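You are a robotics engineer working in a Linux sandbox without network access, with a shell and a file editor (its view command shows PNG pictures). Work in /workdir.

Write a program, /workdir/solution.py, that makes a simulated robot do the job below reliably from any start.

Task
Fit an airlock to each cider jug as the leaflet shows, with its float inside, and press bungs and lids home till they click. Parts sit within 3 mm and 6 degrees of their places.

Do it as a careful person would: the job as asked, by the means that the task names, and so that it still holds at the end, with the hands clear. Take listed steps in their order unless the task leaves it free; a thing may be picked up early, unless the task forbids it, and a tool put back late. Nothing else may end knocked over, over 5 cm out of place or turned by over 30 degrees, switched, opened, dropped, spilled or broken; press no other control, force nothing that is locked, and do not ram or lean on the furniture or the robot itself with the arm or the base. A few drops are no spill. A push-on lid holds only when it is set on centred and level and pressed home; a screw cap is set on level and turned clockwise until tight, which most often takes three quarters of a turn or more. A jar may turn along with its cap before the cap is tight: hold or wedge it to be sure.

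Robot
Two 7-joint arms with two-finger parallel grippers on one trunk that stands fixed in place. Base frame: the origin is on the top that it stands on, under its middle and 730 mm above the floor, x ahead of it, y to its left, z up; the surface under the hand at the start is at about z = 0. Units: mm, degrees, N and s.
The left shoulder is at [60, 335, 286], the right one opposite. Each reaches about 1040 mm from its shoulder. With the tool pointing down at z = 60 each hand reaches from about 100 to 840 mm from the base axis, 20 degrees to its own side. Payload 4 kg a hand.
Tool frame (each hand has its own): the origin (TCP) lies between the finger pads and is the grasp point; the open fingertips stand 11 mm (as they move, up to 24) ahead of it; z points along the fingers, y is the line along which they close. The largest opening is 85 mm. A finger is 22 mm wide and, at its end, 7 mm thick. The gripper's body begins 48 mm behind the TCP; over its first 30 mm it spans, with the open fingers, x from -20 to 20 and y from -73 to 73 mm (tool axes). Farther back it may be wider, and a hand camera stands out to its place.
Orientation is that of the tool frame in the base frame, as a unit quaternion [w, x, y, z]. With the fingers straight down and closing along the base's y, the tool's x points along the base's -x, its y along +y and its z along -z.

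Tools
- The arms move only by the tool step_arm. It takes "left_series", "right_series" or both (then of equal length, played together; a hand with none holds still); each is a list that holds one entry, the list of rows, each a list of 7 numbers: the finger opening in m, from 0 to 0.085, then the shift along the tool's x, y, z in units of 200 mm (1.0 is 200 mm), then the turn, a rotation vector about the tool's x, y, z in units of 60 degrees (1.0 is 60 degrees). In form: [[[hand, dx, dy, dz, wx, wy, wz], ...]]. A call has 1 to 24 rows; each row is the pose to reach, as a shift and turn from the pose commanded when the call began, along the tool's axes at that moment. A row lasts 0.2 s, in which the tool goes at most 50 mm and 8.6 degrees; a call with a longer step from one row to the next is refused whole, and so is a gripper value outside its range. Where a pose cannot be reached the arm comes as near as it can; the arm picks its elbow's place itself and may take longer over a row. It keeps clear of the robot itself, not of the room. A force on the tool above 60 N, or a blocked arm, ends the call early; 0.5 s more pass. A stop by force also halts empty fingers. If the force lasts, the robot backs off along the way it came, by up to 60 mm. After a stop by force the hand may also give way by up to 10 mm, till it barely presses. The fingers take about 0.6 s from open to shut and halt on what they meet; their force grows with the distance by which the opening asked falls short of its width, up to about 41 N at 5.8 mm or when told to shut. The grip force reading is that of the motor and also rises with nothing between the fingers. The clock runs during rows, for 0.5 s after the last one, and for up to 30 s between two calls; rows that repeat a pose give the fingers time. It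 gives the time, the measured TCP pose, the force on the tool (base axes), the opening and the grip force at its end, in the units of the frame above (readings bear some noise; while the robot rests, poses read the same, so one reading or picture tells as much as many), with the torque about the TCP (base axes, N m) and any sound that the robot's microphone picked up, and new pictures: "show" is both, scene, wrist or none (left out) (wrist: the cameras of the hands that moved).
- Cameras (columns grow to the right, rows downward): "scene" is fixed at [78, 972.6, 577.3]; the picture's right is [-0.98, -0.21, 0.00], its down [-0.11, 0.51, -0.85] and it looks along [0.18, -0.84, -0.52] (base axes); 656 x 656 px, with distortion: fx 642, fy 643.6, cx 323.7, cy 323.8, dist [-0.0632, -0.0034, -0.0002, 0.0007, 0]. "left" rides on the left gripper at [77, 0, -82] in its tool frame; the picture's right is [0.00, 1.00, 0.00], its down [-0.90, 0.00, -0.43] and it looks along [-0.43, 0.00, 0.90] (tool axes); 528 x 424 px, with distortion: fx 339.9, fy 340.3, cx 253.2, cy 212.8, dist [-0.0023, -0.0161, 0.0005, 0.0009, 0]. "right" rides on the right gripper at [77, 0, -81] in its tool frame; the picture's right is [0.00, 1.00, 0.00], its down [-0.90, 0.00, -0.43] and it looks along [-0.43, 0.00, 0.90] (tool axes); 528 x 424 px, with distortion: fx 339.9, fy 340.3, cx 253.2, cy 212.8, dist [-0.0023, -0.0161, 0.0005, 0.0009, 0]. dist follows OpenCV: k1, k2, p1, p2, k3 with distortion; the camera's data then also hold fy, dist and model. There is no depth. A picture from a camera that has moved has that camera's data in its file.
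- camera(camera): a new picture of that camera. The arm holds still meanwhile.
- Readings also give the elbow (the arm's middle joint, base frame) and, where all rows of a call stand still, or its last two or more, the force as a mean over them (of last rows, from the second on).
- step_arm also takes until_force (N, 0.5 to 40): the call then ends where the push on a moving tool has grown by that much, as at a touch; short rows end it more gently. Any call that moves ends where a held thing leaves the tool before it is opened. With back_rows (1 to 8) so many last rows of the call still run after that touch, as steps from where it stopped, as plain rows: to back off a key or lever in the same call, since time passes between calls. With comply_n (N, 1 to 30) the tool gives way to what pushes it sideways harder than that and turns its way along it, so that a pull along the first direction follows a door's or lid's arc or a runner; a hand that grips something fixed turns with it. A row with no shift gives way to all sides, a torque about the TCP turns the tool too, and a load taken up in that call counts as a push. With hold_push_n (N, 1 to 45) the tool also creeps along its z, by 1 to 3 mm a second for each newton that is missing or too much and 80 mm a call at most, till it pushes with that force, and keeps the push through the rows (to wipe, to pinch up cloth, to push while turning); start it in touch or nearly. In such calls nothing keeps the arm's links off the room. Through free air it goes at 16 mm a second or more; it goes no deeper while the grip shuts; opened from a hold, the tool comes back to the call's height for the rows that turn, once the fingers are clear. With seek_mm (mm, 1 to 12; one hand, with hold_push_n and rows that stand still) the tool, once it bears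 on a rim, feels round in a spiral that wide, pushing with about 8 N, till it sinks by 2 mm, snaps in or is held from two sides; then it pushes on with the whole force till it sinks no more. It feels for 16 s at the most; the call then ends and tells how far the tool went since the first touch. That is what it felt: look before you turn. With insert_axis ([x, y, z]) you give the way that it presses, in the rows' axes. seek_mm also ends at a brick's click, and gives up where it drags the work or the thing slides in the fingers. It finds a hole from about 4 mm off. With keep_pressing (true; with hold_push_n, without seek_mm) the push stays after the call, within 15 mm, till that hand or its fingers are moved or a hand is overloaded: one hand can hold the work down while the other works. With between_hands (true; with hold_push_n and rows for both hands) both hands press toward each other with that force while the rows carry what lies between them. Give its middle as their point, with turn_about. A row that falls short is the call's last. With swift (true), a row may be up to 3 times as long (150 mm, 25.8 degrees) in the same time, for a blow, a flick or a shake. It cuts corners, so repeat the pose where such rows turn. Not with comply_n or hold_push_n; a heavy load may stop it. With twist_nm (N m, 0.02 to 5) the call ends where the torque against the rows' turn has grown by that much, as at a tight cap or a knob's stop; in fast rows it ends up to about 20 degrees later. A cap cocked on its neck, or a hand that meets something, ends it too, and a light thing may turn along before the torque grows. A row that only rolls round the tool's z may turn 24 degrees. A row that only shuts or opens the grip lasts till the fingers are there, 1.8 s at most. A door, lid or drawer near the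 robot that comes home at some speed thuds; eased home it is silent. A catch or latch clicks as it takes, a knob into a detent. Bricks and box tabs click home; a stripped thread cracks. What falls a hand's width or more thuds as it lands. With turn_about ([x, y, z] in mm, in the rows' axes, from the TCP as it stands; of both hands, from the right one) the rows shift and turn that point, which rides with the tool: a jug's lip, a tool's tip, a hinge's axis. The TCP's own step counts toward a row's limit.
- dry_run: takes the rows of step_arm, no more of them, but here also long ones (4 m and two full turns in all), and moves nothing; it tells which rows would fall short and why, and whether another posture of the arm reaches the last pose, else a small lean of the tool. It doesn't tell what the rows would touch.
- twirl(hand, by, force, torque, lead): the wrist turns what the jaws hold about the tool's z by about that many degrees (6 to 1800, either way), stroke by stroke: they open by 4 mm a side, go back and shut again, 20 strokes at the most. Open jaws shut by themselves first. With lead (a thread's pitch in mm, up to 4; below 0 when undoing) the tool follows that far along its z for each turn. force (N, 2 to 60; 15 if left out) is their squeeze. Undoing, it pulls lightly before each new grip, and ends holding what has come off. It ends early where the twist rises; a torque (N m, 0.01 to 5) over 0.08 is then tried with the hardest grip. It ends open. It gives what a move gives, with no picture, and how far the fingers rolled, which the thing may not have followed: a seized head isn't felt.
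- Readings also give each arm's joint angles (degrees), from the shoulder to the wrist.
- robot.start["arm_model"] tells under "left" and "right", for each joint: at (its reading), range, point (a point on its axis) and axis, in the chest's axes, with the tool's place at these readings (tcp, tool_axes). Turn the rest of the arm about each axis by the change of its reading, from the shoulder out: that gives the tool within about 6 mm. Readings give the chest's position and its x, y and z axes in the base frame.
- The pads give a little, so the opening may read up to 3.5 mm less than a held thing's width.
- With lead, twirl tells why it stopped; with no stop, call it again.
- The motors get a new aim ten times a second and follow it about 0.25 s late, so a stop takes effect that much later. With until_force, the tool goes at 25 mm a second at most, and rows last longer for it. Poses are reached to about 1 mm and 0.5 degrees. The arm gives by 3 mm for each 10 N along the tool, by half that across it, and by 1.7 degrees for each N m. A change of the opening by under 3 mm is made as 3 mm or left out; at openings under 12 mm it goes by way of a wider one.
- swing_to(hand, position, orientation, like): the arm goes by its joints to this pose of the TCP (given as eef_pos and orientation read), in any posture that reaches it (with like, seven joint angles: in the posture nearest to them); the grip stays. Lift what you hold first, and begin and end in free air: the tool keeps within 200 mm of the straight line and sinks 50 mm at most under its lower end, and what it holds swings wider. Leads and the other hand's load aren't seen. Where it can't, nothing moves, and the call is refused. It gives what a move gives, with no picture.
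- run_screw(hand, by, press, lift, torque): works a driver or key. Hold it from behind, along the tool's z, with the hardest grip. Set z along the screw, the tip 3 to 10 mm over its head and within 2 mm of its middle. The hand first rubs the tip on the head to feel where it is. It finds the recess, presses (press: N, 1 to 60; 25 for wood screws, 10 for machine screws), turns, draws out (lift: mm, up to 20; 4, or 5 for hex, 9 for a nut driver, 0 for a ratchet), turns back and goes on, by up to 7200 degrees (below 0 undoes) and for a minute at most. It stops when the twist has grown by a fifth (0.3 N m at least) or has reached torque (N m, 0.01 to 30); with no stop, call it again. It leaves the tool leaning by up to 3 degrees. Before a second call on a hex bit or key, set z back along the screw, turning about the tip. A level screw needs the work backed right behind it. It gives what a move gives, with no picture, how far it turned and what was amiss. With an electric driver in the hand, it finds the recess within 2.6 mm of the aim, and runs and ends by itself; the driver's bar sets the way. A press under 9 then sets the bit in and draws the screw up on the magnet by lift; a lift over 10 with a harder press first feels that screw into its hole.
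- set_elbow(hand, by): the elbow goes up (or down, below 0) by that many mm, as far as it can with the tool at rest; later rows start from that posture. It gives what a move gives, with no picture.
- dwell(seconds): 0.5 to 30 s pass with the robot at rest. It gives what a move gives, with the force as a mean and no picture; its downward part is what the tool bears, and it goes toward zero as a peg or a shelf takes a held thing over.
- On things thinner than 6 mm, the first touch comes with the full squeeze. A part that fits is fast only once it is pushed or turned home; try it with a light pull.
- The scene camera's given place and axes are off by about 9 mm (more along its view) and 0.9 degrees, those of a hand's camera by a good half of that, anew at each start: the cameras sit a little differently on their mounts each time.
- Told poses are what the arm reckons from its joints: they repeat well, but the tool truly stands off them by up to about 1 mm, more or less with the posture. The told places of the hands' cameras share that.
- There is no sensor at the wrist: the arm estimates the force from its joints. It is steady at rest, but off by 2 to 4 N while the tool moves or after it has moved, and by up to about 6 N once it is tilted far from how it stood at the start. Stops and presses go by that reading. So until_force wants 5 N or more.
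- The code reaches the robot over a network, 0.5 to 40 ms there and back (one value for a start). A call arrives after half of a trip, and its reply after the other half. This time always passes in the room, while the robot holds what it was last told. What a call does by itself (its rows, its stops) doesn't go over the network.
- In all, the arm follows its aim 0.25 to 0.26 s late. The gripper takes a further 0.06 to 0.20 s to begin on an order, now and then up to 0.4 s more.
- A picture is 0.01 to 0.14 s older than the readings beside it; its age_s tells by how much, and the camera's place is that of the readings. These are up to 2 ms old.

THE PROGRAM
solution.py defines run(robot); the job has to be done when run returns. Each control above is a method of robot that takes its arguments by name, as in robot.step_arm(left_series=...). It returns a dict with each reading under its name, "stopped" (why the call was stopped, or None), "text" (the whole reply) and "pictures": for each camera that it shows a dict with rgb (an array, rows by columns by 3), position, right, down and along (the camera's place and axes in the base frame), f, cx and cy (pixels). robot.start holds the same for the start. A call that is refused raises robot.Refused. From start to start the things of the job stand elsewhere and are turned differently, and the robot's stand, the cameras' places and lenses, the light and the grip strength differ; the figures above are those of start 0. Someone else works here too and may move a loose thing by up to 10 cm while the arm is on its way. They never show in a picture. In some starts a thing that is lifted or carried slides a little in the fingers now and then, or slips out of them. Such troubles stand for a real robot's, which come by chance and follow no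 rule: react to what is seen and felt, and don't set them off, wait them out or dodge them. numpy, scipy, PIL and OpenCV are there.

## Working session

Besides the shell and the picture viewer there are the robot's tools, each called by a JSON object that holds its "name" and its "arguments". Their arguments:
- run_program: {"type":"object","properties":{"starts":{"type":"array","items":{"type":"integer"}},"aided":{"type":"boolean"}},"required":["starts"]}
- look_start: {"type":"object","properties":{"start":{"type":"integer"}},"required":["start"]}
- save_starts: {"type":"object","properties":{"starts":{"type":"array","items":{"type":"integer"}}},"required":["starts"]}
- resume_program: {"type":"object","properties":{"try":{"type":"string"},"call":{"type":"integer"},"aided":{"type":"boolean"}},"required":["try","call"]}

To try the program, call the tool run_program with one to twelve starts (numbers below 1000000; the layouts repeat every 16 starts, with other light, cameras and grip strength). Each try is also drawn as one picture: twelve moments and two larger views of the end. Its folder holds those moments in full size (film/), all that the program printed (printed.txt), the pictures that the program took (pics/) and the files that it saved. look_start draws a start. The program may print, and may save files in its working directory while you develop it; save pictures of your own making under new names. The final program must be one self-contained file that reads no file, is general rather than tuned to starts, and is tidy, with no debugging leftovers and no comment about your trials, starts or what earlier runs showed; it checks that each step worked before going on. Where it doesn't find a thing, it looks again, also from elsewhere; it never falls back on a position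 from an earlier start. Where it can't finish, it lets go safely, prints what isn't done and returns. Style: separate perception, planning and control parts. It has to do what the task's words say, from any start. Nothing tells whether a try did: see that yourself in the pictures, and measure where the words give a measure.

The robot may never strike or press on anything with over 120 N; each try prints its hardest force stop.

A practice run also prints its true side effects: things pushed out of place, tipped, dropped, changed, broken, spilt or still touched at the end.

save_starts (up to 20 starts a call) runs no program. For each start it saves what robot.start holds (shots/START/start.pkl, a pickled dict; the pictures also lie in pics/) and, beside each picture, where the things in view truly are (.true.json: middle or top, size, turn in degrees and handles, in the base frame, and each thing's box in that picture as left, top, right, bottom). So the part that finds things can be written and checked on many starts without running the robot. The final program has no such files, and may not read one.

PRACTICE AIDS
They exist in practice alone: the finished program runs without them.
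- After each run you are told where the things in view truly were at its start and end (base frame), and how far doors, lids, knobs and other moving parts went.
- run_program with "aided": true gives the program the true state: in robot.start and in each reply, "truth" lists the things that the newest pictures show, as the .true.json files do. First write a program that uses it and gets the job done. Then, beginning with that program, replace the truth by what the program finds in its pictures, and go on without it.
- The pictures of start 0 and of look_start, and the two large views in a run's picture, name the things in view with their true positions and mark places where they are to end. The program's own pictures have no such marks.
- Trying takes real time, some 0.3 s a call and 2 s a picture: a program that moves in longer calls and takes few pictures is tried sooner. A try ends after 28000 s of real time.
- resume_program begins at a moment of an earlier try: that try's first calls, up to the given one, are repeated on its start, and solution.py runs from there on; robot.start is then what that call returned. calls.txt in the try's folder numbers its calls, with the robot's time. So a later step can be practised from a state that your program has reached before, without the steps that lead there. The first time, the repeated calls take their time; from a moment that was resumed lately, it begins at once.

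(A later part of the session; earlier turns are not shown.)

```bash
cd /workdir; mkdir -p dev; cat > dev/montage.py <<'E'
import cv2, numpy as np, sys
def montage(files, out, cols, scale=1.0, labels=None):
    ims=[cv2.imread(f) if isinstance(f,str) else f for f in files]
    ims=[cv2.resize(i,None,fx=scale,fy=scale,interpolation=cv2.INTER_AREA if scale<1 else cv2.INTER_CUBIC) for i in ims]
    h=max(i.shape[0] for i in ims); w=max(i.shape[1] for i in ims)
    rows=(len(ims)+cols-1)//cols
    M=np.zeros((rows*h,cols*w,3),np.uint8)
    for k,i in enumerate(ims):
        r,c=divmod(k,cols); M[r*h:r*h+i.shape[0],c*w:c*w+i.shape[1]]=i
        t=labels[k] if labels else (files[k][-28:] if isinstance(files[k],str) else str(k))
        cv2.putText(M,t,(c*w+3,r*h+14),0,0.45,(0,255,255),1)
    cv2.imwrite(out,M)
if __name__=='__main__':
    montage(sys.argv[4:],sys.argv[1],int(sys.argv[2]),float(sys.argv[3]))
E
python3 dev/montage.py dev/m0.png 2 1 shots/{0,1,2,3}/pics/000_scene.png
python3 dev/montage.py dev/m1.png 2 1 shots/{4,5,6,7}/pics/000_scene.png
python3 dev/montage.py dev/m2.png 2 1 shots/{8,9,10,11}/pics/000_scene.png
python3 dev/montage.py dev/m3.png 2 1 shots/{12,13,14,15}/pics/000_scene.png
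python3 - <<'E'
import json,pickle
for s in range(16):
    st=pickle.load(open(f'shots/{s}/start.pkl','rb'))
    print('---',s,st['left_eef_pos'],st['right_eef_pos'],st['chest position'],st['pictures']['scene']['position'],st['pictures']['scene']['along'])
    T=json.load(open(f'shots/{s}/pics/000_scene.true.json'))['things']
    for t in sorted(T,key=lambda t:t['name']): print('  ',t['name'],t['centre'],t['size'],t['yaw'],t['tilt'],t['foot_top_z'],{k:v for k,v in t.items() if k not in('name','centre','size','yaw','tilt','foot_top_z','box')} or '')
E
```

```text
--- 0 [429.0, 480.6, 300.5] [372.9, 51.6, 292.5] [-0.1, 0.1, 285.8] [ 78.  972.6 577.3] [ 0.1786 -0.8358 -0.5192]
   airlock board [266.0, 484.0, 23.0] [170.0, 210.0, 45.0] -88.0 0 [0.0, 45.0] 
   airlock body [474.0, 476.0, 16.0] [33.0, 33.0, 90.0] -82.0 90 [-7.0, 39.0] 
   airlock body [286.0, 484.0, 58.0] [33.0, 33.0, 90.0] -88.0 0 [13.0, 103.0] 
   airlock body [383.0, 390.0, 45.0] [33.0, 33.0, 90.0] -94.0 0 [0.0, 90.0] 
   airlock float [204.0, 537.0, 27.0] [21.0, 21.0, 36.0] -88.0 0 [9.0, 45.0] 
   airlock float [206.0, 482.0, 27.0] [21.0, 21.0, 36.0] -88.0 0 [9.0, 45.0] 
   airlock float [208.0, 427.0, 27.0] [21.0, 21.0, 36.0] -88.0 0 [9.0, 45.0] 
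   airlock leaflet [538.0, 240.0, 133.0] [420.0, 193.0, 265.0] -96.0 0 [0.0, 265.0] 
   airlock lid [305.0, -40.0, 15.0] [38.0, 38.0, 12.0] -90.0 0 [9.0, 21.0] 
   airlock lid [340.0, -95.0, 15.0] [38.0, 38.0, 12.0] -90.0 0 [9.0, 21.0] 
   airlock lid [345.0, -266.0, 6.0] [38.0, 38.0, 12.0] -63.0 0 [0.0, 12.0] 
   bored bung [217.0, -29.0, 23.0] [39.0, 39.0, 27.0] 148.0 0 [9.0, 36.0] 
   bored bung [245.0, -95.0, 23.0] [39.0, 39.0, 27.0] -90.0 0 [9.0, 36.0] 
   bored bung [191.0, -153.0, 23.0] [39.0, 39.0, 27.0] 83.0 0 [9.0, 36.0] 
   bung board [270.0, -95.0, 5.0] [170.0, 210.0, 9.0] -90.0 0 [0.0, 9.0] 
   cider carrier [269.0, 180.0, 76.0] [324.0, 104.0, 152.0] -87.0 0 [0.0, 152.0] 
--- 1 [389.1, 492.2, 321.8] [375.1, 33.0, 364.6] [-0.1, 0.2, 285.8] [ -50.4 -178.7  993. ] [ 0.2835  0.3963 -0.8733]
   airlock board [320.0, 525.0, 23.0] [170.0, 210.0, 45.0] -90.0 0 [0.0, 45.0] 
   airlock body [406.0, 720.0, 17.0] [33.0, 33.0, 90.0] 176.0 90 [-3.0, 36.0] 
   airlock body [521.0, 545.0, 17.0] [33.0, 33.0, 90.0] 89.0 90 [-6.0, 39.0] 
   airlock body [436.0, 483.0, 45.0] [33.0, 33.0, 90.0] 26.0 0 [0.0, 90.0] 
   airlock float [260.0, 580.0, 27.0] [21.0, 21.0, 36.0] -90.0 0 [9.0, 45.0] 
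   airlock float [260.0, 525.0, 27.0] [21.0, 21.0, 36.0] -90.0 0 [9.0, 45.0] 
   airlock float [260.0, 470.0, 27.0] [21.0, 21.0, 36.0] -90.0 0 [9.0, 45.0] 
   airlock leaflet [573.0, 228.0, 133.0] [420.0, 193.0, 265.0] -88.0 0 [0.0, 265.0] 
   airlock lid [355.0, 10.0, 15.0] [38.0, 38.0, 12.0] -90.0 0 [9.0, 21.0] 
   airlock lid [376.0, -46.0, 15.0] [38.0, 38.0, 12.0] 95.0 0 [9.0, 21.0] 
   airlock lid [356.0, -179.0, 6.0] [38.0, 38.0, 12.0] 52.0 0 [0.0, 12.0] 
   bored bung [260.0, 10.0, 23.0] [39.0, 39.0, 27.0] -90.0 0 [9.0, 36.0] 
   bored bung [295.0, -45.0, 23.0] [39.0, 39.0, 27.0] -90.0 0 [9.0, 36.0] 
   bored bung [207.0, -142.0, 14.0] [39.0, 39.0, 27.0] 45.0 0 [0.0, 27.0] 
   bung board [320.0, -45.0, 5.0] [170.0, 210.0, 9.0] -90.0 0 [0.0, 9.0] 
   cider carrier [277.0, 246.0, 76.0] [324.0, 104.0, 152.0] -77.0 0 [0.0, 152.0] 
--- 2 [433.2, 500.4, 290.3] [373.9, 41.0, 319.1] [-0.1, -0.1, 285.8] [ -29.2 1056.3  507.7] [ 0.3753 -0.8365 -0.3992]
   airlock board [320.0, 512.0, 23.0] [170.0, 210.0, 45.0] -93.0 0 [0.0, 45.0] 
   airlock body [429.0, 474.0, 45.0] [33.0, 33.0, 90.0] -149.0 0 [0.0, 90.0] 
   airlock body [340.0, 510.0, 58.0] [33.0, 33.0, 90.0] -93.0 0 [13.0, 103.0] 
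   airlock body [436.0, 532.0, 45.0] [33.0, 33.0, 90.0] 76.0 0 [0.0, 90.0] 
   airlock float [264.0, 570.0, 27.0] [21.0, 21.0, 36.0] -93.0 0 [9.0, 45.0] 
   airlock float [438.0, 622.0, 18.0] [21.0, 21.0, 36.0] 132.0 0 [0.0, 36.0] 
   airlock float [257.0, 460.0, 27.0] [21.0, 21.0, 36.0] -93.0 0 [9.0, 45.0] 
   airlock leaflet [588.0, 217.0, 133.0] [420.0, 193.0, 265.0] -85.0 0 [0.0, 265.0] 
   airlock lid [350.0, 2.0, 15.0] [38.0, 38.0, 12.0] -89.0 0 [9.0, 21.0] 
   airlock lid [387.0, -52.0, 15.0] [38.0, 38.0, 12.0] -89.0 0 [9.0, 21.0] 
   airlock lid [332.0, -144.0, 13.0] [38.0, 38.0, 12.0] 35.0 24 [-3.0, 29.0] 
   bored bung [255.0, 0.0, 23.0] [39.0, 39.0, 27.0] -89.0 0 [9.0, 36.0] 
   bored bung [292.0, -54.0, 23.0] [39.0, 39.0, 27.0] -89.0 0 [9.0, 36.0] 
   bored bung [195.0, -71.0, 17.0] [39.0, 39.0, 27.0] -62.0 63 [-14.0, 47.0] 
   bung board [317.0, -54.0, 5.0] [170.0, 210.0, 9.0] -89.0 0 [0.0, 9.0] 
   cider carrier [329.0, 236.0, 76.0] [324.0, 104.0, 152.0] -88.0 0 [0.0, 152.0] 
--- 3 [357.9, 462.2, 373.7] [372.7, 49.0, 343.4] [0.1, -0.1, 285.7] [  25.6   58.4 1067.3] [ 0.2195  0.1394 -0.9656]
   airlock board [320.0, 525.0, 23.0] [170.0, 210.0, 45.0] -90.0 0 [0.0, 45.0] 
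   airlock body [386.0, 624.0, 45.0] [33.0, 33.0, 90.0] -5.0 0 [0.0, 90.0] 
   airlock body [340.0, 525.0, 58.0] [33.0, 33.0, 90.0] -90.0 0 [13.0, 103.0] 
   airlock body [509.0, 558.0, 16.0] [33.0, 33.0, 90.0] -89.0 91 [-7.0, 40.0] 
   airlock float [260.0, 580.0, 27.0] [21.0, 21.0, 36.0] -90.0 0 [9.0, 45.0] 
   airlock float [260.0, 525.0, 27.0] [21.0, 21.0, 36.0] -90.0 0 [9.0, 45.0] 
   airlock float [445.0, 458.0, 10.0] [21.0, 21.0, 36.0] 90.0 90 [-3.0, 23.0] 
   airlock leaflet [593.0, 221.0, 133.0] [420.0, 193.0, 265.0] -92.0 0 [0.0, 265.0] 
   airlock lid [321.0, -22.0, 15.0] [38.0, 38.0, 12.0] -110.0 0 [9.0, 21.0] 
   airlock lid [387.0, -7.0, 15.0] [38.0, 38.0, 12.0] 104.0 0 [9.0, 21.0] 
   airlock lid [321.0, -112.0, 15.0] [38.0, 38.0, 12.0] -106.0 0 [9.0, 21.0] 
   bored bung [247.0, 14.0, 23.0] [39.0, 39.0, 27.0] -86.0 0 [9.0, 36.0] 
   bored bung [254.0, -62.0, 23.0] [39.0, 39.0, 27.0] -175.0 0 [9.0, 36.0] 
   bored bung [249.0, -149.0, 17.0] [39.0, 39.0, 27.0] 131.0 63 [-11.0, 44.0] 
   bung board [310.0, -37.0, 5.0] [170.0, 210.0, 9.0] -86.0 0 [0.0, 9.0] 
   cider carrier [289.0, 239.0, 76.0] [324.0, 104.0, 152.0] -95.0 0 [0.0, 152.0] 
--- 4 [400.7, 482.4, 388.8] [375.8, 20.3, 346.2] [0.1, -0.1, 285.8] [ -52.6  -35.6 1045. ] [ 0.2778  0.2679 -0.9225]
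   airlock board [255.0, 501.0, 23.0] [170.0, 210.0, 45.0] -89.0 0 [0.0, 45.0] 
   airlock body [319.0, 552.0, 58.0] [33.0, 33.0, 90.0] -89.0 0 [13.0, 103.0] 
   airlock body [275.0, 501.0, 58.0] [33.0, 33.0, 90.0] -89.0 0 [13.0, 103.0] 
   airlock body [371.0, 574.0, 45.0] [33.0, 33.0, 90.0] -122.0 0 [0.0, 90.0] 
   airlock float [389.0, 467.0, 18.0] [21.0, 21.0, 36.0] -91.0 0 [0.0, 36.0] 
   airlock float [196.0, 445.0, 27.0] [21.0, 21.0, 36.0] -89.0 0 [9.0, 45.0] 
   airlock leaflet [545.0, 157.0, 133.0] [420.0, 193.0, 265.0] -88.0 0 [0.0, 265.0] 
   airlock lid [305.0, -40.0, 15.0] [38.0, 38.0, 12.0] -90.0 0 [9.0, 21.0] 
   airlock lid [340.0, -95.0, 15.0] [38.0, 38.0, 12.0] -90.0 0 [9.0, 21.0] 
   airlock lid [366.0, -179.0, 12.0] [38.0, 38.0, 12.0] 23.0 20 [-1.0, 25.0] 
   bored bung [222.0, -30.0, 23.0] [39.0, 39.0, 27.0] 165.0 0 [9.0, 36.0] 
   bored bung [245.0, -95.0, 23.0] [39.0, 39.0, 27.0] -90.0 0 [9.0, 36.0] 
   bored bung [372.0, -40.0, 23.0] [39.0, 39.0, 27.0] 10.0 0 [9.0, 36.0] 
   bung board [270.0, -95.0, 5.0] [170.0, 210.0, 9.0] -90.0 0 [0.0, 9.0] 
   cider carrier [221.0, 204.0, 76.0] [324.0, 104.0, 152.0] -99.0 0 [0.0, 152.0] 
--- 5 [168.8, 662.4, 355.8] [374.4, 38.1, 291.0] [0.1, 0.0, 285.8] [-99.5  28.7 792.9] [ 0.3902  0.1849 -0.902 ]
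   airlock board [206.0, 543.0, 23.0] [170.0, 210.0, 45.0] -93.0 0 [0.0, 45.0] 
   airlock body [322.0, 532.0, 45.0] [33.0, 33.0, 90.0] -91.0 0 [0.0, 90.0] 
   airlock body [226.0, 542.0, 58.0] [33.0, 33.0, 90.0] -93.0 0 [13.0, 103.0] 
   airlock body [327.0, 591.0, 45.0] [33.0, 33.0, 90.0] 142.0 0 [0.0, 90.0] 
   airlock float [149.0, 601.0, 27.0] [21.0, 21.0, 36.0] -93.0 0 [9.0, 45.0] 
   airlock float [146.0, 546.0, 27.0] [21.0, 21.0, 36.0] -93.0 0 [9.0, 45.0] 
   airlock float [208.0, 428.0, 18.0] [21.0, 21.0, 36.0] 179.0 0 [0.0, 36.0] 
   airlock leaflet [469.0, 135.0, 133.0] [420.0, 193.0, 265.0] -93.0 0 [0.0, 265.0] 
   airlock lid [248.0, 2.0, 15.0] [38.0, 38.0, 12.0] -87.0 0 [9.0, 21.0] 
   airlock lid [286.0, -51.0, 15.0] [38.0, 38.0, 12.0] -87.0 0 [9.0, 21.0] 
   airlock lid [270.0, -142.0, 13.0] [38.0, 38.0, 12.0] -20.0 25 [-3.0, 29.0] 
   bored bung [186.0, 5.0, 23.0] [39.0, 39.0, 27.0] -75.0 0 [9.0, 36.0] 
   bored bung [191.0, -56.0, 23.0] [39.0, 39.0, 27.0] -87.0 0 [9.0, 36.0] 
   bored bung [115.0, -88.0, 23.0] [39.0, 39.0, 27.0] 171.0 0 [9.0, 36.0] 
   bung board [216.0, -55.0, 5.0] [170.0, 210.0, 9.0] -87.0 0 [0.0, 9.0] 
   cider carrier [216.0, 231.0, 76.0] [324.0, 104.0, 152.0] -91.0 0 [0.0, 152.0] 
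--- 6 [411.8, 538.5, 305.1] [459.5, 17.5, 359.4] [0.0, 0.1, 285.8] [ 65.7 988.4 538.4] [ 0.3502 -0.7997 -0.4876]
   airlock board [320.0, 525.0, 23.0] [170.0, 210.0, 45.0] -90.0 0 [0.0, 45.0] 
   airlock body [385.0, 575.0, 58.0] [33.0, 33.0, 90.0] -90.0 0 [13.0, 103.0] 
   airlock body [373.0, 345.0, 16.0] [33.0, 33.0, 90.0] 11.0 90 [-7.0, 40.0] 
   airlock body [433.0, 521.0, 45.0] [33.0, 33.0, 90.0] 127.0 0 [0.0, 90.0] 
   airlock float [260.0, 580.0, 27.0] [21.0, 21.0, 36.0] -90.0 0 [9.0, 45.0] 
   airlock float [260.0, 525.0, 27.0] [21.0, 21.0, 36.0] -90.0 0 [9.0, 45.0] 
   airlock float [439.0, 426.0, 18.0] [21.0, 21.0, 36.0] 141.0 0 [0.0, 36.0] 
   airlock leaflet [574.0, 262.0, 133.0] [420.0, 193.0, 265.0] -90.0 0 [0.0, 265.0] 
   airlock lid [355.0, 10.0, 15.0] [38.0, 38.0, 12.0] -90.0 0 [9.0, 21.0] 
   airlock lid [390.0, -45.0, 15.0] [38.0, 38.0, 12.0] -90.0 0 [9.0, 21.0] 
   airlock lid [344.0, -118.0, 15.0] [38.0, 38.0, 12.0] 100.0 0 [9.0, 21.0] 
   bored bung [246.0, 32.0, 23.0] [39.0, 39.0, 27.0] -22.0 0 [9.0, 36.0] 
   bored bung [269.0, -33.0, 23.0] [39.0, 39.0, 27.0] 93.0 0 [9.0, 36.0] 
   bored bung [278.0, -150.0, 17.0] [39.0, 39.0, 27.0] -22.0 63 [-14.0, 47.0] 
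   bung board [320.0, -45.0, 5.0] [170.0, 210.0, 9.0] -90.0 0 [0.0, 9.0] 
   cider carrier [303.0, 243.0, 76.0] [324.0, 104.0, 152.0] -90.0 0 [0.0, 152.0] 
--- 7 [543.1, 16.2, 298.0] [401.0, -482.9, 293.0] [0.1, 0.0, 286.0] [  19.    37.6 1025.2] [ 0.2169 -0.179  -0.9596]
   airlock board [283.0, 206.0, 23.0] [170.0, 210.0, 45.0] -99.0 0 [0.0, 45.0] 
   airlock body [331.0, 94.0, 17.0] [33.0, 33.0, 90.0] 82.0 90 [-5.0, 38.0] 
   airlock body [303.0, 203.0, 58.0] [33.0, 33.0, 90.0] -99.0 0 [13.0, 103.0] 
   airlock body [415.0, 116.0, 16.0] [33.0, 33.0, 90.0] -159.0 90 [-7.0, 40.0] 
   airlock float [303.0, 67.0, 18.0] [21.0, 21.0, 36.0] -110.0 0 [0.0, 36.0] 
   airlock float [224.0, 215.0, 27.0] [21.0, 21.0, 36.0] -99.0 0 [9.0, 45.0] 
   airlock float [215.0, 161.0, 27.0] [21.0, 21.0, 36.0] -99.0 0 [9.0, 45.0] 
   airlock leaflet [546.0, -8.0, 133.0] [420.0, 193.0, 265.0] -85.0 0 [0.0, 265.0] 
   airlock lid [270.0, -306.0, 14.0] [38.0, 38.0, 12.0] 77.0 27 [-2.0, 30.0] 
   airlock lid [340.0, -395.0, 15.0] [38.0, 38.0, 12.0] -90.0 0 [9.0, 21.0] 
   airlock lid [257.0, -528.0, 6.0] [38.0, 38.0, 12.0] 126.0 0 [0.0, 12.0] 
   bored bung [210.0, -340.0, 23.0] [39.0, 39.0, 27.0] -90.0 0 [9.0, 36.0] 
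   bored bung [245.0, -395.0, 23.0] [39.0, 39.0, 27.0] -90.0 0 [9.0, 36.0] 
   bored bung [151.0, -500.0, 17.0] [39.0, 39.0, 27.0] 5.0 62 [-14.0, 48.0] 
   bung board [270.0, -395.0, 5.0] [170.0, 210.0, 9.0] -90.0 0 [0.0, 9.0] 
   cider carrier [242.0, -97.0, 76.0] [324.0, 104.0, 152.0] -90.0 0 [0.0, 152.0] 
--- 8 [431.3, 455.1, 355.1] [370.1, 69.1, 361.7] [0.0, -0.1, 285.7] [ 61.2 886.6 788.9] [ 0.2482 -0.6538 -0.7148]
   airlock board [320.0, 525.0, 23.0] [170.0, 210.0, 45.0] -90.0 0 [0.0, 45.0] 
   airlock body [424.0, 623.0, 45.0] [33.0, 33.0, 90.0] 5.0 0 [0.0, 90.0] 
   airlock body [439.0, 539.0, 45.0] [33.0, 33.0, 90.0] -35.0 0 [0.0, 90.0] 
   airlock body [385.0, 475.0, 58.0] [33.0, 33.0, 90.0] -90.0 0 [13.0, 103.0] 
   airlock float [260.0, 580.0, 27.0] [21.0, 21.0, 36.0] -90.0 0 [9.0, 45.0] 
   airlock float [260.0, 525.0, 27.0] [21.0, 21.0, 36.0] -90.0 0 [9.0, 45.0] 
   airlock float [260.0, 470.0, 27.0] [21.0, 21.0, 36.0] -90.0 0 [9.0, 45.0] 
   airlock leaflet [618.0, 305.0, 133.0] [420.0, 193.0, 265.0] -90.0 0 [0.0, 265.0] 
   airlock lid [334.0, 38.0, 15.0] [38.0, 38.0, 12.0] 67.0 0 [9.0, 21.0] 
   airlock lid [406.0, -82.0, 15.0] [38.0, 38.0, 12.0] 175.0 0 [9.0, 21.0] 
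   airlock lid [329.0, -107.0, 15.0] [38.0, 38.0, 12.0] -113.0 0 [9.0, 21.0] 
   bored bung [260.0, 10.0, 23.0] [39.0, 39.0, 27.0] -90.0 0 [9.0, 36.0] 
   bored bung [295.0, -45.0, 23.0] [39.0, 39.0, 27.0] -90.0 0 [9.0, 36.0] 
   bored bung [188.0, -64.0, 17.0] [39.0, 39.0, 27.0] 65.0 63 [-14.0, 47.0] 
   bung board [320.0, -45.0, 5.0] [170.0, 210.0, 9.0] -90.0 0 [0.0, 9.0] 
   cider carrier [276.0, 256.0, 76.0] [324.0, 104.0, 152.0] -92.0 0 [0.0, 152.0] 
--- 9 [393.6, 488.1, 377.4] [372.7, 50.2, 268.2] [0.1, -0.1, 285.8] [-30.7 964.4 547.8] [ 0.3888 -0.7897 -0.4746]
   airlock board [310.0, 496.0, 23.0] [170.0, 210.0, 45.0] -96.0 0 [0.0, 45.0] 
   airlock body [460.0, 392.0, 17.0] [33.0, 33.0, 90.0] -48.0 90 [-4.0, 37.0] 
   airlock body [470.0, 507.0, 16.0] [33.0, 33.0, 90.0] 119.0 90 [-3.0, 36.0] 
   airlock body [369.0, 438.0, 58.0] [33.0, 33.0, 90.0] -97.0 0 [13.0, 103.0] 
   airlock float [256.0, 557.0, 27.0] [21.0, 21.0, 36.0] -96.0 0 [9.0, 45.0] 
   airlock float [380.0, 377.0, 18.0] [21.0, 21.0, 36.0] 7.0 0 [0.0, 36.0] 
   airlock float [456.0, 352.0, 18.0] [21.0, 21.0, 36.0] -65.0 0 [0.0, 36.0] 
   airlock leaflet [564.0, 144.0, 133.0] [420.0, 193.0, 265.0] -94.0 0 [0.0, 265.0] 
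   airlock lid [356.0, -16.0, 15.0] [38.0, 38.0, 12.0] -157.0 0 [9.0, 21.0] 
   airlock lid [419.0, -127.0, 15.0] [38.0, 38.0, 12.0] -55.0 0 [9.0, 21.0] 
   airlock lid [347.0, -226.0, 6.0] [38.0, 38.0, 12.0] -53.0 0 [0.0, 12.0] 
   bored bung [260.0, -40.0, 23.0] [39.0, 39.0, 27.0] -90.0 0 [9.0, 36.0] 
   bored bung [301.0, -115.0, 23.0] [39.0, 39.0, 27.0] 58.0 0 [9.0, 36.0] 
   bored bung [228.0, -122.0, 23.0] [39.0, 39.0, 27.0] 49.0 0 [9.0, 36.0] 
   bung board [320.0, -95.0, 5.0] [170.0, 210.0, 9.0] -90.0 0 [0.0, 9.0] 
   cider carrier [279.0, 194.0, 76.0] [324.0, 104.0, 152.0] -88.0 0 [0.0, 152.0] 
--- 10 [406.1, 463.3, 347.0] [376.1, 11.4, 316.8] [-0.1, 0.1, 285.6] [-231.2 -259.5  846.9] [ 0.5651  0.4209 -0.7096]
   airlock board [320.0, 525.0, 23.0] [170.0, 210.0, 45.0] -90.0 0 [0.0, 45.0] 
   airlock body [431.0, 624.0, 45.0] [33.0, 33.0, 90.0] 138.0 0 [0.0, 90.0] 
   airlock body [340.0, 525.0, 58.0] [33.0, 33.0, 90.0] -90.0 0 [13.0, 103.0] 
   airlock body [438.0, 537.0, 45.0] [33.0, 33.0, 90.0] -141.0 0 [0.0, 90.0] 
   airlock float [260.0, 580.0, 27.0] [21.0, 21.0, 36.0] -90.0 0 [9.0, 45.0] 
   airlock float [234.0, 425.0, 18.0] [21.0, 21.0, 36.0] -76.0 0 [0.0, 36.0] 
   airlock float [260.0, 470.0, 27.0] [21.0, 21.0, 36.0] -90.0 0 [9.0, 45.0] 
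   airlock leaflet [540.0, 277.0, 133.0] [420.0, 193.0, 265.0] -89.0 0 [0.0, 265.0] 
   airlock lid [355.0, 10.0, 15.0] [38.0, 38.0, 12.0] -90.0 0 [9.0, 21.0] 
   airlock lid [418.0, -85.0, 15.0] [38.0, 38.0, 12.0] 22.0 0 [9.0, 21.0] 
   airlock lid [374.0, -177.0, 6.0] [38.0, 38.0, 12.0] 81.0 0 [0.0, 12.0] 
   bored bung [260.0, 10.0, 23.0] [39.0, 39.0, 27.0] -90.0 0 [9.0, 36.0] 
   bored bung [295.0, -45.0, 23.0] [39.0, 39.0, 27.0] -90.0 0 [9.0, 36.0] 
   bored bung [228.0, -105.0, 23.0] [39.0, 39.0, 27.0] 52.0 0 [9.0, 36.0] 
   bung board [320.0, -45.0, 5.0] [170.0, 210.0, 9.0] -90.0 0 [0.0, 9.0] 
   cider carrier [294.0, 229.0, 76.0] [324.0, 104.0, 152.0] -92.0 0 [0.0, 152.0] 
--- 11 [396.1, 506.0, 337.3] [375.5, 14.0, 349.8] [-0.1, -0.1, 285.8] [-625.  1026.6  550.2] [ 0.7195 -0.6139 -0.3246]
   airlock board [324.0, 540.0, 23.0] [170.0, 210.0, 45.0] -82.0 0 [0.0, 45.0] 
   airlock body [381.0, 599.0, 58.0] [33.0, 33.0, 90.0] -82.0 0 [13.0, 103.0] 
   airlock body [343.0, 543.0, 58.0] [33.0, 33.0, 90.0] -82.0 0 [13.0, 103.0] 
   airlock body [395.0, 499.0, 58.0] [33.0, 33.0, 90.0] -82.0 0 [13.0, 103.0] 
   airlock float [405.0, 430.0, 18.0] [21.0, 21.0, 36.0] -20.0 0 [0.0, 36.0] 
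   airlock float [264.0, 532.0, 27.0] [21.0, 21.0, 36.0] -82.0 0 [9.0, 45.0] 
   airlock float [272.0, 478.0, 27.0] [21.0, 21.0, 36.0] -82.0 0 [9.0, 45.0] 
   airlock leaflet [585.0, 272.0, 133.0] [420.0, 193.0, 265.0] -88.0 0 [0.0, 265.0] 
   airlock lid [355.0, 10.0, 15.0] [38.0, 38.0, 12.0] -90.0 0 [9.0, 21.0] 
   airlock lid [390.0, -45.0, 15.0] [38.0, 38.0, 12.0] -90.0 0 [9.0, 21.0] 
   airlock lid [388.0, -152.0, 6.0] [38.0, 38.0, 12.0] -161.0 0 [0.0, 12.0] 
   bored bung [268.0, 37.0, 23.0] [39.0, 39.0, 27.0] 33.0 0 [9.0, 36.0] 
   bored bung [295.0, -45.0, 23.0] [39.0, 39.0, 27.0] -90.0 0 [9.0, 36.0] 
   bored bung [277.0, -154.0, 17.0] [39.0, 39.0, 27.0] -1.0 63 [-11.0, 44.0] 
   bung board [320.0, -45.0, 5.0] [170.0, 210.0, 9.0] -90.0 0 [0.0, 9.0] 
   cider carrier [302.0, 244.0, 76.0] [324.0, 104.0, 152.0] -91.0 0 [0.0, 152.0] 
--- 12 [459.8, 9.8, 364.9] [425.0, -502.9, 337.9] [-0.0, -0.0, 285.9] [ -25.   139.5 1039.2] [ 0.2635 -0.2826 -0.9223]
   airlock body [357.0, 249.0, 58.0] [33.0, 33.0, 90.0] -109.0 0 [13.0, 103.0] 
   airlock body [298.0, 217.0, 58.0] [33.0, 33.0, 90.0] -109.0 0 [13.0, 103.0] 
   airlock body [324.0, 155.0, 58.0] [33.0, 33.0, 90.0] -109.0 0 [13.0, 103.0] 
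   airlock float [378.0, 133.0, 10.0] [21.0, 21.0, 36.0] -113.0 90 [-3.0, 23.0] 
   airlock float [222.0, 243.0, 27.0] [21.0, 21.0, 36.0] -109.0 0 [9.0, 45.0] 
   airlock float [204.0, 191.0, 27.0] [21.0, 21.0, 36.0] -109.0 0 [9.0, 45.0] 
   airlock leaflet [547.0, -122.0, 133.0] [420.0, 193.0, 265.0] -85.0 0 [0.0, 265.0] 
   airlock lid [305.0, -340.0, 15.0] [38.0, 38.0, 12.0] -90.0 0 [9.0, 21.0] 
   airlock lid [331.0, -406.0, 15.0] [38.0, 38.0, 12.0] -152.0 0 [9.0, 21.0] 
   airlock lid [266.0, -456.0, 15.0] [38.0, 38.0, 12.0] 6.0 0 [9.0, 21.0] 
   bored bung [223.0, -316.0, 23.0] [39.0, 39.0, 27.0] 128.0 0 [9.0, 36.0] 
   bored bung [245.0, -395.0, 23.0] [39.0, 39.0, 27.0] -90.0 0 [9.0, 36.0] 
   bored bung [168.0, -452.0, 23.0] [39.0, 39.0, 27.0] -148.0 0 [9.0, 36.0] 
   bung board [270.0, -395.0, 5.0] [170.0, 210.0, 9.0] -90.0 0 [0.0, 9.0] 
   cider carrier [230.0, -99.0, 76.0] [324.0, 104.0, 152.0] -73.0 0 [0.0, 152.0] 
   empty cider bottle [800.0, -420.0, 220.0] [74.0, 74.0, 300.0] 180.0 0 [70.0, 370.0] 
--- 13 [463.9, 592.7, 290.5] [373.9, 35.7, 298.5] [-0.3, 0.0, 285.7] [   9.9 1070.8  467.9] [ 0.3047 -0.8757 -0.3747]
   airlock board [220.0, 525.0, 23.0] [170.0, 210.0, 45.0] -90.0 0 [0.0, 45.0] 
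   airlock body [285.0, 575.0, 58.0] [33.0, 33.0, 90.0] -90.0 0 [13.0, 103.0] 
   airlock body [240.0, 525.0, 58.0] [33.0, 33.0, 90.0] -90.0 0 [13.0, 103.0] 
   airlock body [335.0, 473.0, 45.0] [33.0, 33.0, 90.0] -138.0 0 [0.0, 90.0] 
   airlock float [336.0, 524.0, 18.0] [21.0, 21.0, 36.0] 156.0 0 [0.0, 36.0] 
   airlock float [160.0, 525.0, 27.0] [21.0, 21.0, 36.0] -90.0 0 [9.0, 45.0] 
   airlock float [344.0, 596.0, 10.0] [21.0, 21.0, 36.0] 86.0 90 [-3.0, 23.0] 
   airlock leaflet [474.0, 195.0, 133.0] [420.0, 193.0, 265.0] -96.0 0 [0.0, 265.0] 
   airlock lid [241.0, 27.0, 15.0] [38.0, 38.0, 12.0] -171.0 0 [9.0, 21.0] 
   airlock lid [290.0, -45.0, 15.0] [38.0, 38.0, 12.0] -90.0 0 [9.0, 21.0] 
   airlock lid [234.0, -122.0, 15.0] [38.0, 38.0, 12.0] -2.0 0 [9.0, 21.0] 
   bored bung [160.0, 10.0, 23.0] [39.0, 39.0, 27.0] -90.0 0 [9.0, 36.0] 
   bored bung [172.0, -60.0, 23.0] [39.0, 39.0, 27.0] 29.0 0 [9.0, 36.0] 
   bored bung [322.0, -103.0, 23.0] [39.0, 39.0, 27.0] 161.0 0 [9.0, 36.0] 
   bung board [220.0, -45.0, 5.0] [170.0, 210.0, 9.0] -90.0 0 [0.0, 9.0] 
   cider carrier [223.0, 249.0, 76.0] [324.0, 104.0, 152.0] -79.0 0 [0.0, 152.0] 
--- 14 [376.8, 513.8, 354.9] [371.8, 59.4, 296.3] [-0.1, -0.1, 285.8] [ -66.2   54.4 1073.3] [ 0.3473  0.1097 -0.9313]
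   airlock board [325.0, 545.0, 23.0] [170.0, 210.0, 45.0] -87.0 0 [0.0, 45.0] 
   airlock body [388.0, 598.0, 58.0] [33.0, 33.0, 90.0] -87.0 0 [13.0, 103.0] 
   airlock body [345.0, 546.0, 58.0] [33.0, 33.0, 90.0] -87.0 0 [13.0, 103.0] 
   airlock body [437.0, 548.0, 45.0] [33.0, 33.0, 90.0] 134.0 0 [0.0, 90.0] 
   airlock float [451.0, 625.0, 10.0] [21.0, 21.0, 36.0] -87.0 90 [-3.0, 23.0] 
   airlock float [265.0, 543.0, 27.0] [21.0, 21.0, 36.0] -87.0 0 [9.0, 45.0] 
   airlock float [419.0, 426.0, 18.0] [21.0, 21.0, 36.0] 78.0 0 [0.0, 36.0] 
   airlock leaflet [594.0, 255.0, 133.0] [420.0, 193.0, 265.0] -92.0 0 [0.0, 265.0] 
   airlock lid [361.0, 26.0, 15.0] [38.0, 38.0, 12.0] -156.0 0 [9.0, 21.0] 
   airlock lid [377.0, -59.0, 15.0] [38.0, 38.0, 12.0] -8.0 0 [9.0, 21.0] 
   airlock lid [367.0, -178.0, 6.0] [38.0, 38.0, 12.0] -127.0 0 [0.0, 12.0] 
   bored bung [253.0, 57.0, 17.0] [39.0, 39.0, 27.0] 62.0 63 [-11.0, 44.0] 
   bored bung [295.0, -45.0, 23.0] [39.0, 39.0, 27.0] -90.0 0 [9.0, 36.0] 
   bored bung [199.0, -118.0, 17.0] [39.0, 39.0, 27.0] -48.0 62 [-14.0, 48.0] 
   bung board [320.0, -45.0, 5.0] [170.0, 210.0, 9.0] -90.0 0 [0.0, 9.0] 
   cider carrier [281.0, 250.0, 76.0] [324.0, 104.0, 152.0] -97.0 0 [0.0, 152.0] 
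--- 15 [375.3, 501.8, 395.2] [460.3, 6.4, 359.8] [-0.0, 0.2, 285.7] [-102.5 1014.9  539.7] [ 0.3976 -0.8004 -0.4485]
   airlock board [270.0, 525.0, 23.0] [170.0, 210.0, 45.0] -90.0 0 [0.0, 45.0] 
   airlock body [335.0, 575.0, 58.0] [33.0, 33.0, 90.0] -90.0 0 [13.0, 103.0] 
   airlock body [290.0, 525.0, 58.0] [33.0, 33.0, 90.0] -90.0 0 [13.0, 103.0] 
   airlock body [438.0, 563.0, 16.0] [33.0, 33.0, 90.0] -62.0 91 [-7.0, 40.0] 
   airlock float [210.0, 580.0, 27.0] [21.0, 21.0, 36.0] -90.0 0 [9.0, 45.0] 
   airlock float [210.0, 525.0, 27.0] [21.0, 21.0, 36.0] -90.0 0 [9.0, 45.0] 
   airlock float [387.0, 593.0, 18.0] [21.0, 21.0, 36.0] -130.0 0 [0.0, 36.0] 
   airlock leaflet [515.0, 216.0, 133.0] [420.0, 193.0, 265.0] -89.0 0 [0.0, 265.0] 
   airlock lid [268.0, 28.0, 15.0] [38.0, 38.0, 12.0] -63.0 0 [9.0, 21.0] 
   airlock lid [348.0, -65.0, 15.0] [38.0, 38.0, 12.0] 51.0 0 [9.0, 21.0] 
   airlock lid [348.0, -205.0, 6.0] [38.0, 38.0, 12.0] -22.0 0 [0.0, 12.0] 
   bored bung [210.0, 10.0, 23.0] [39.0, 39.0, 27.0] -90.0 0 [9.0, 36.0] 
   bored bung [231.0, -50.0, 23.0] [39.0, 39.0, 27.0] -99.0 0 [9.0, 36.0] 
   bung board [270.0, -45.0, 5.0] [170.0, 210.0, 9.0] -90.0 0 [0.0, 9.0] 
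   cider carrier [278.0, 257.0, 76.0] [324.0, 104.0, 152.0] -86.0 0 [0.0, 152.0] 
   empty cider bottle [800.0, -70.0, 220.0] [74.0, 74.0, 300.0] -180.0 0 [70.0, 370.0] 
```

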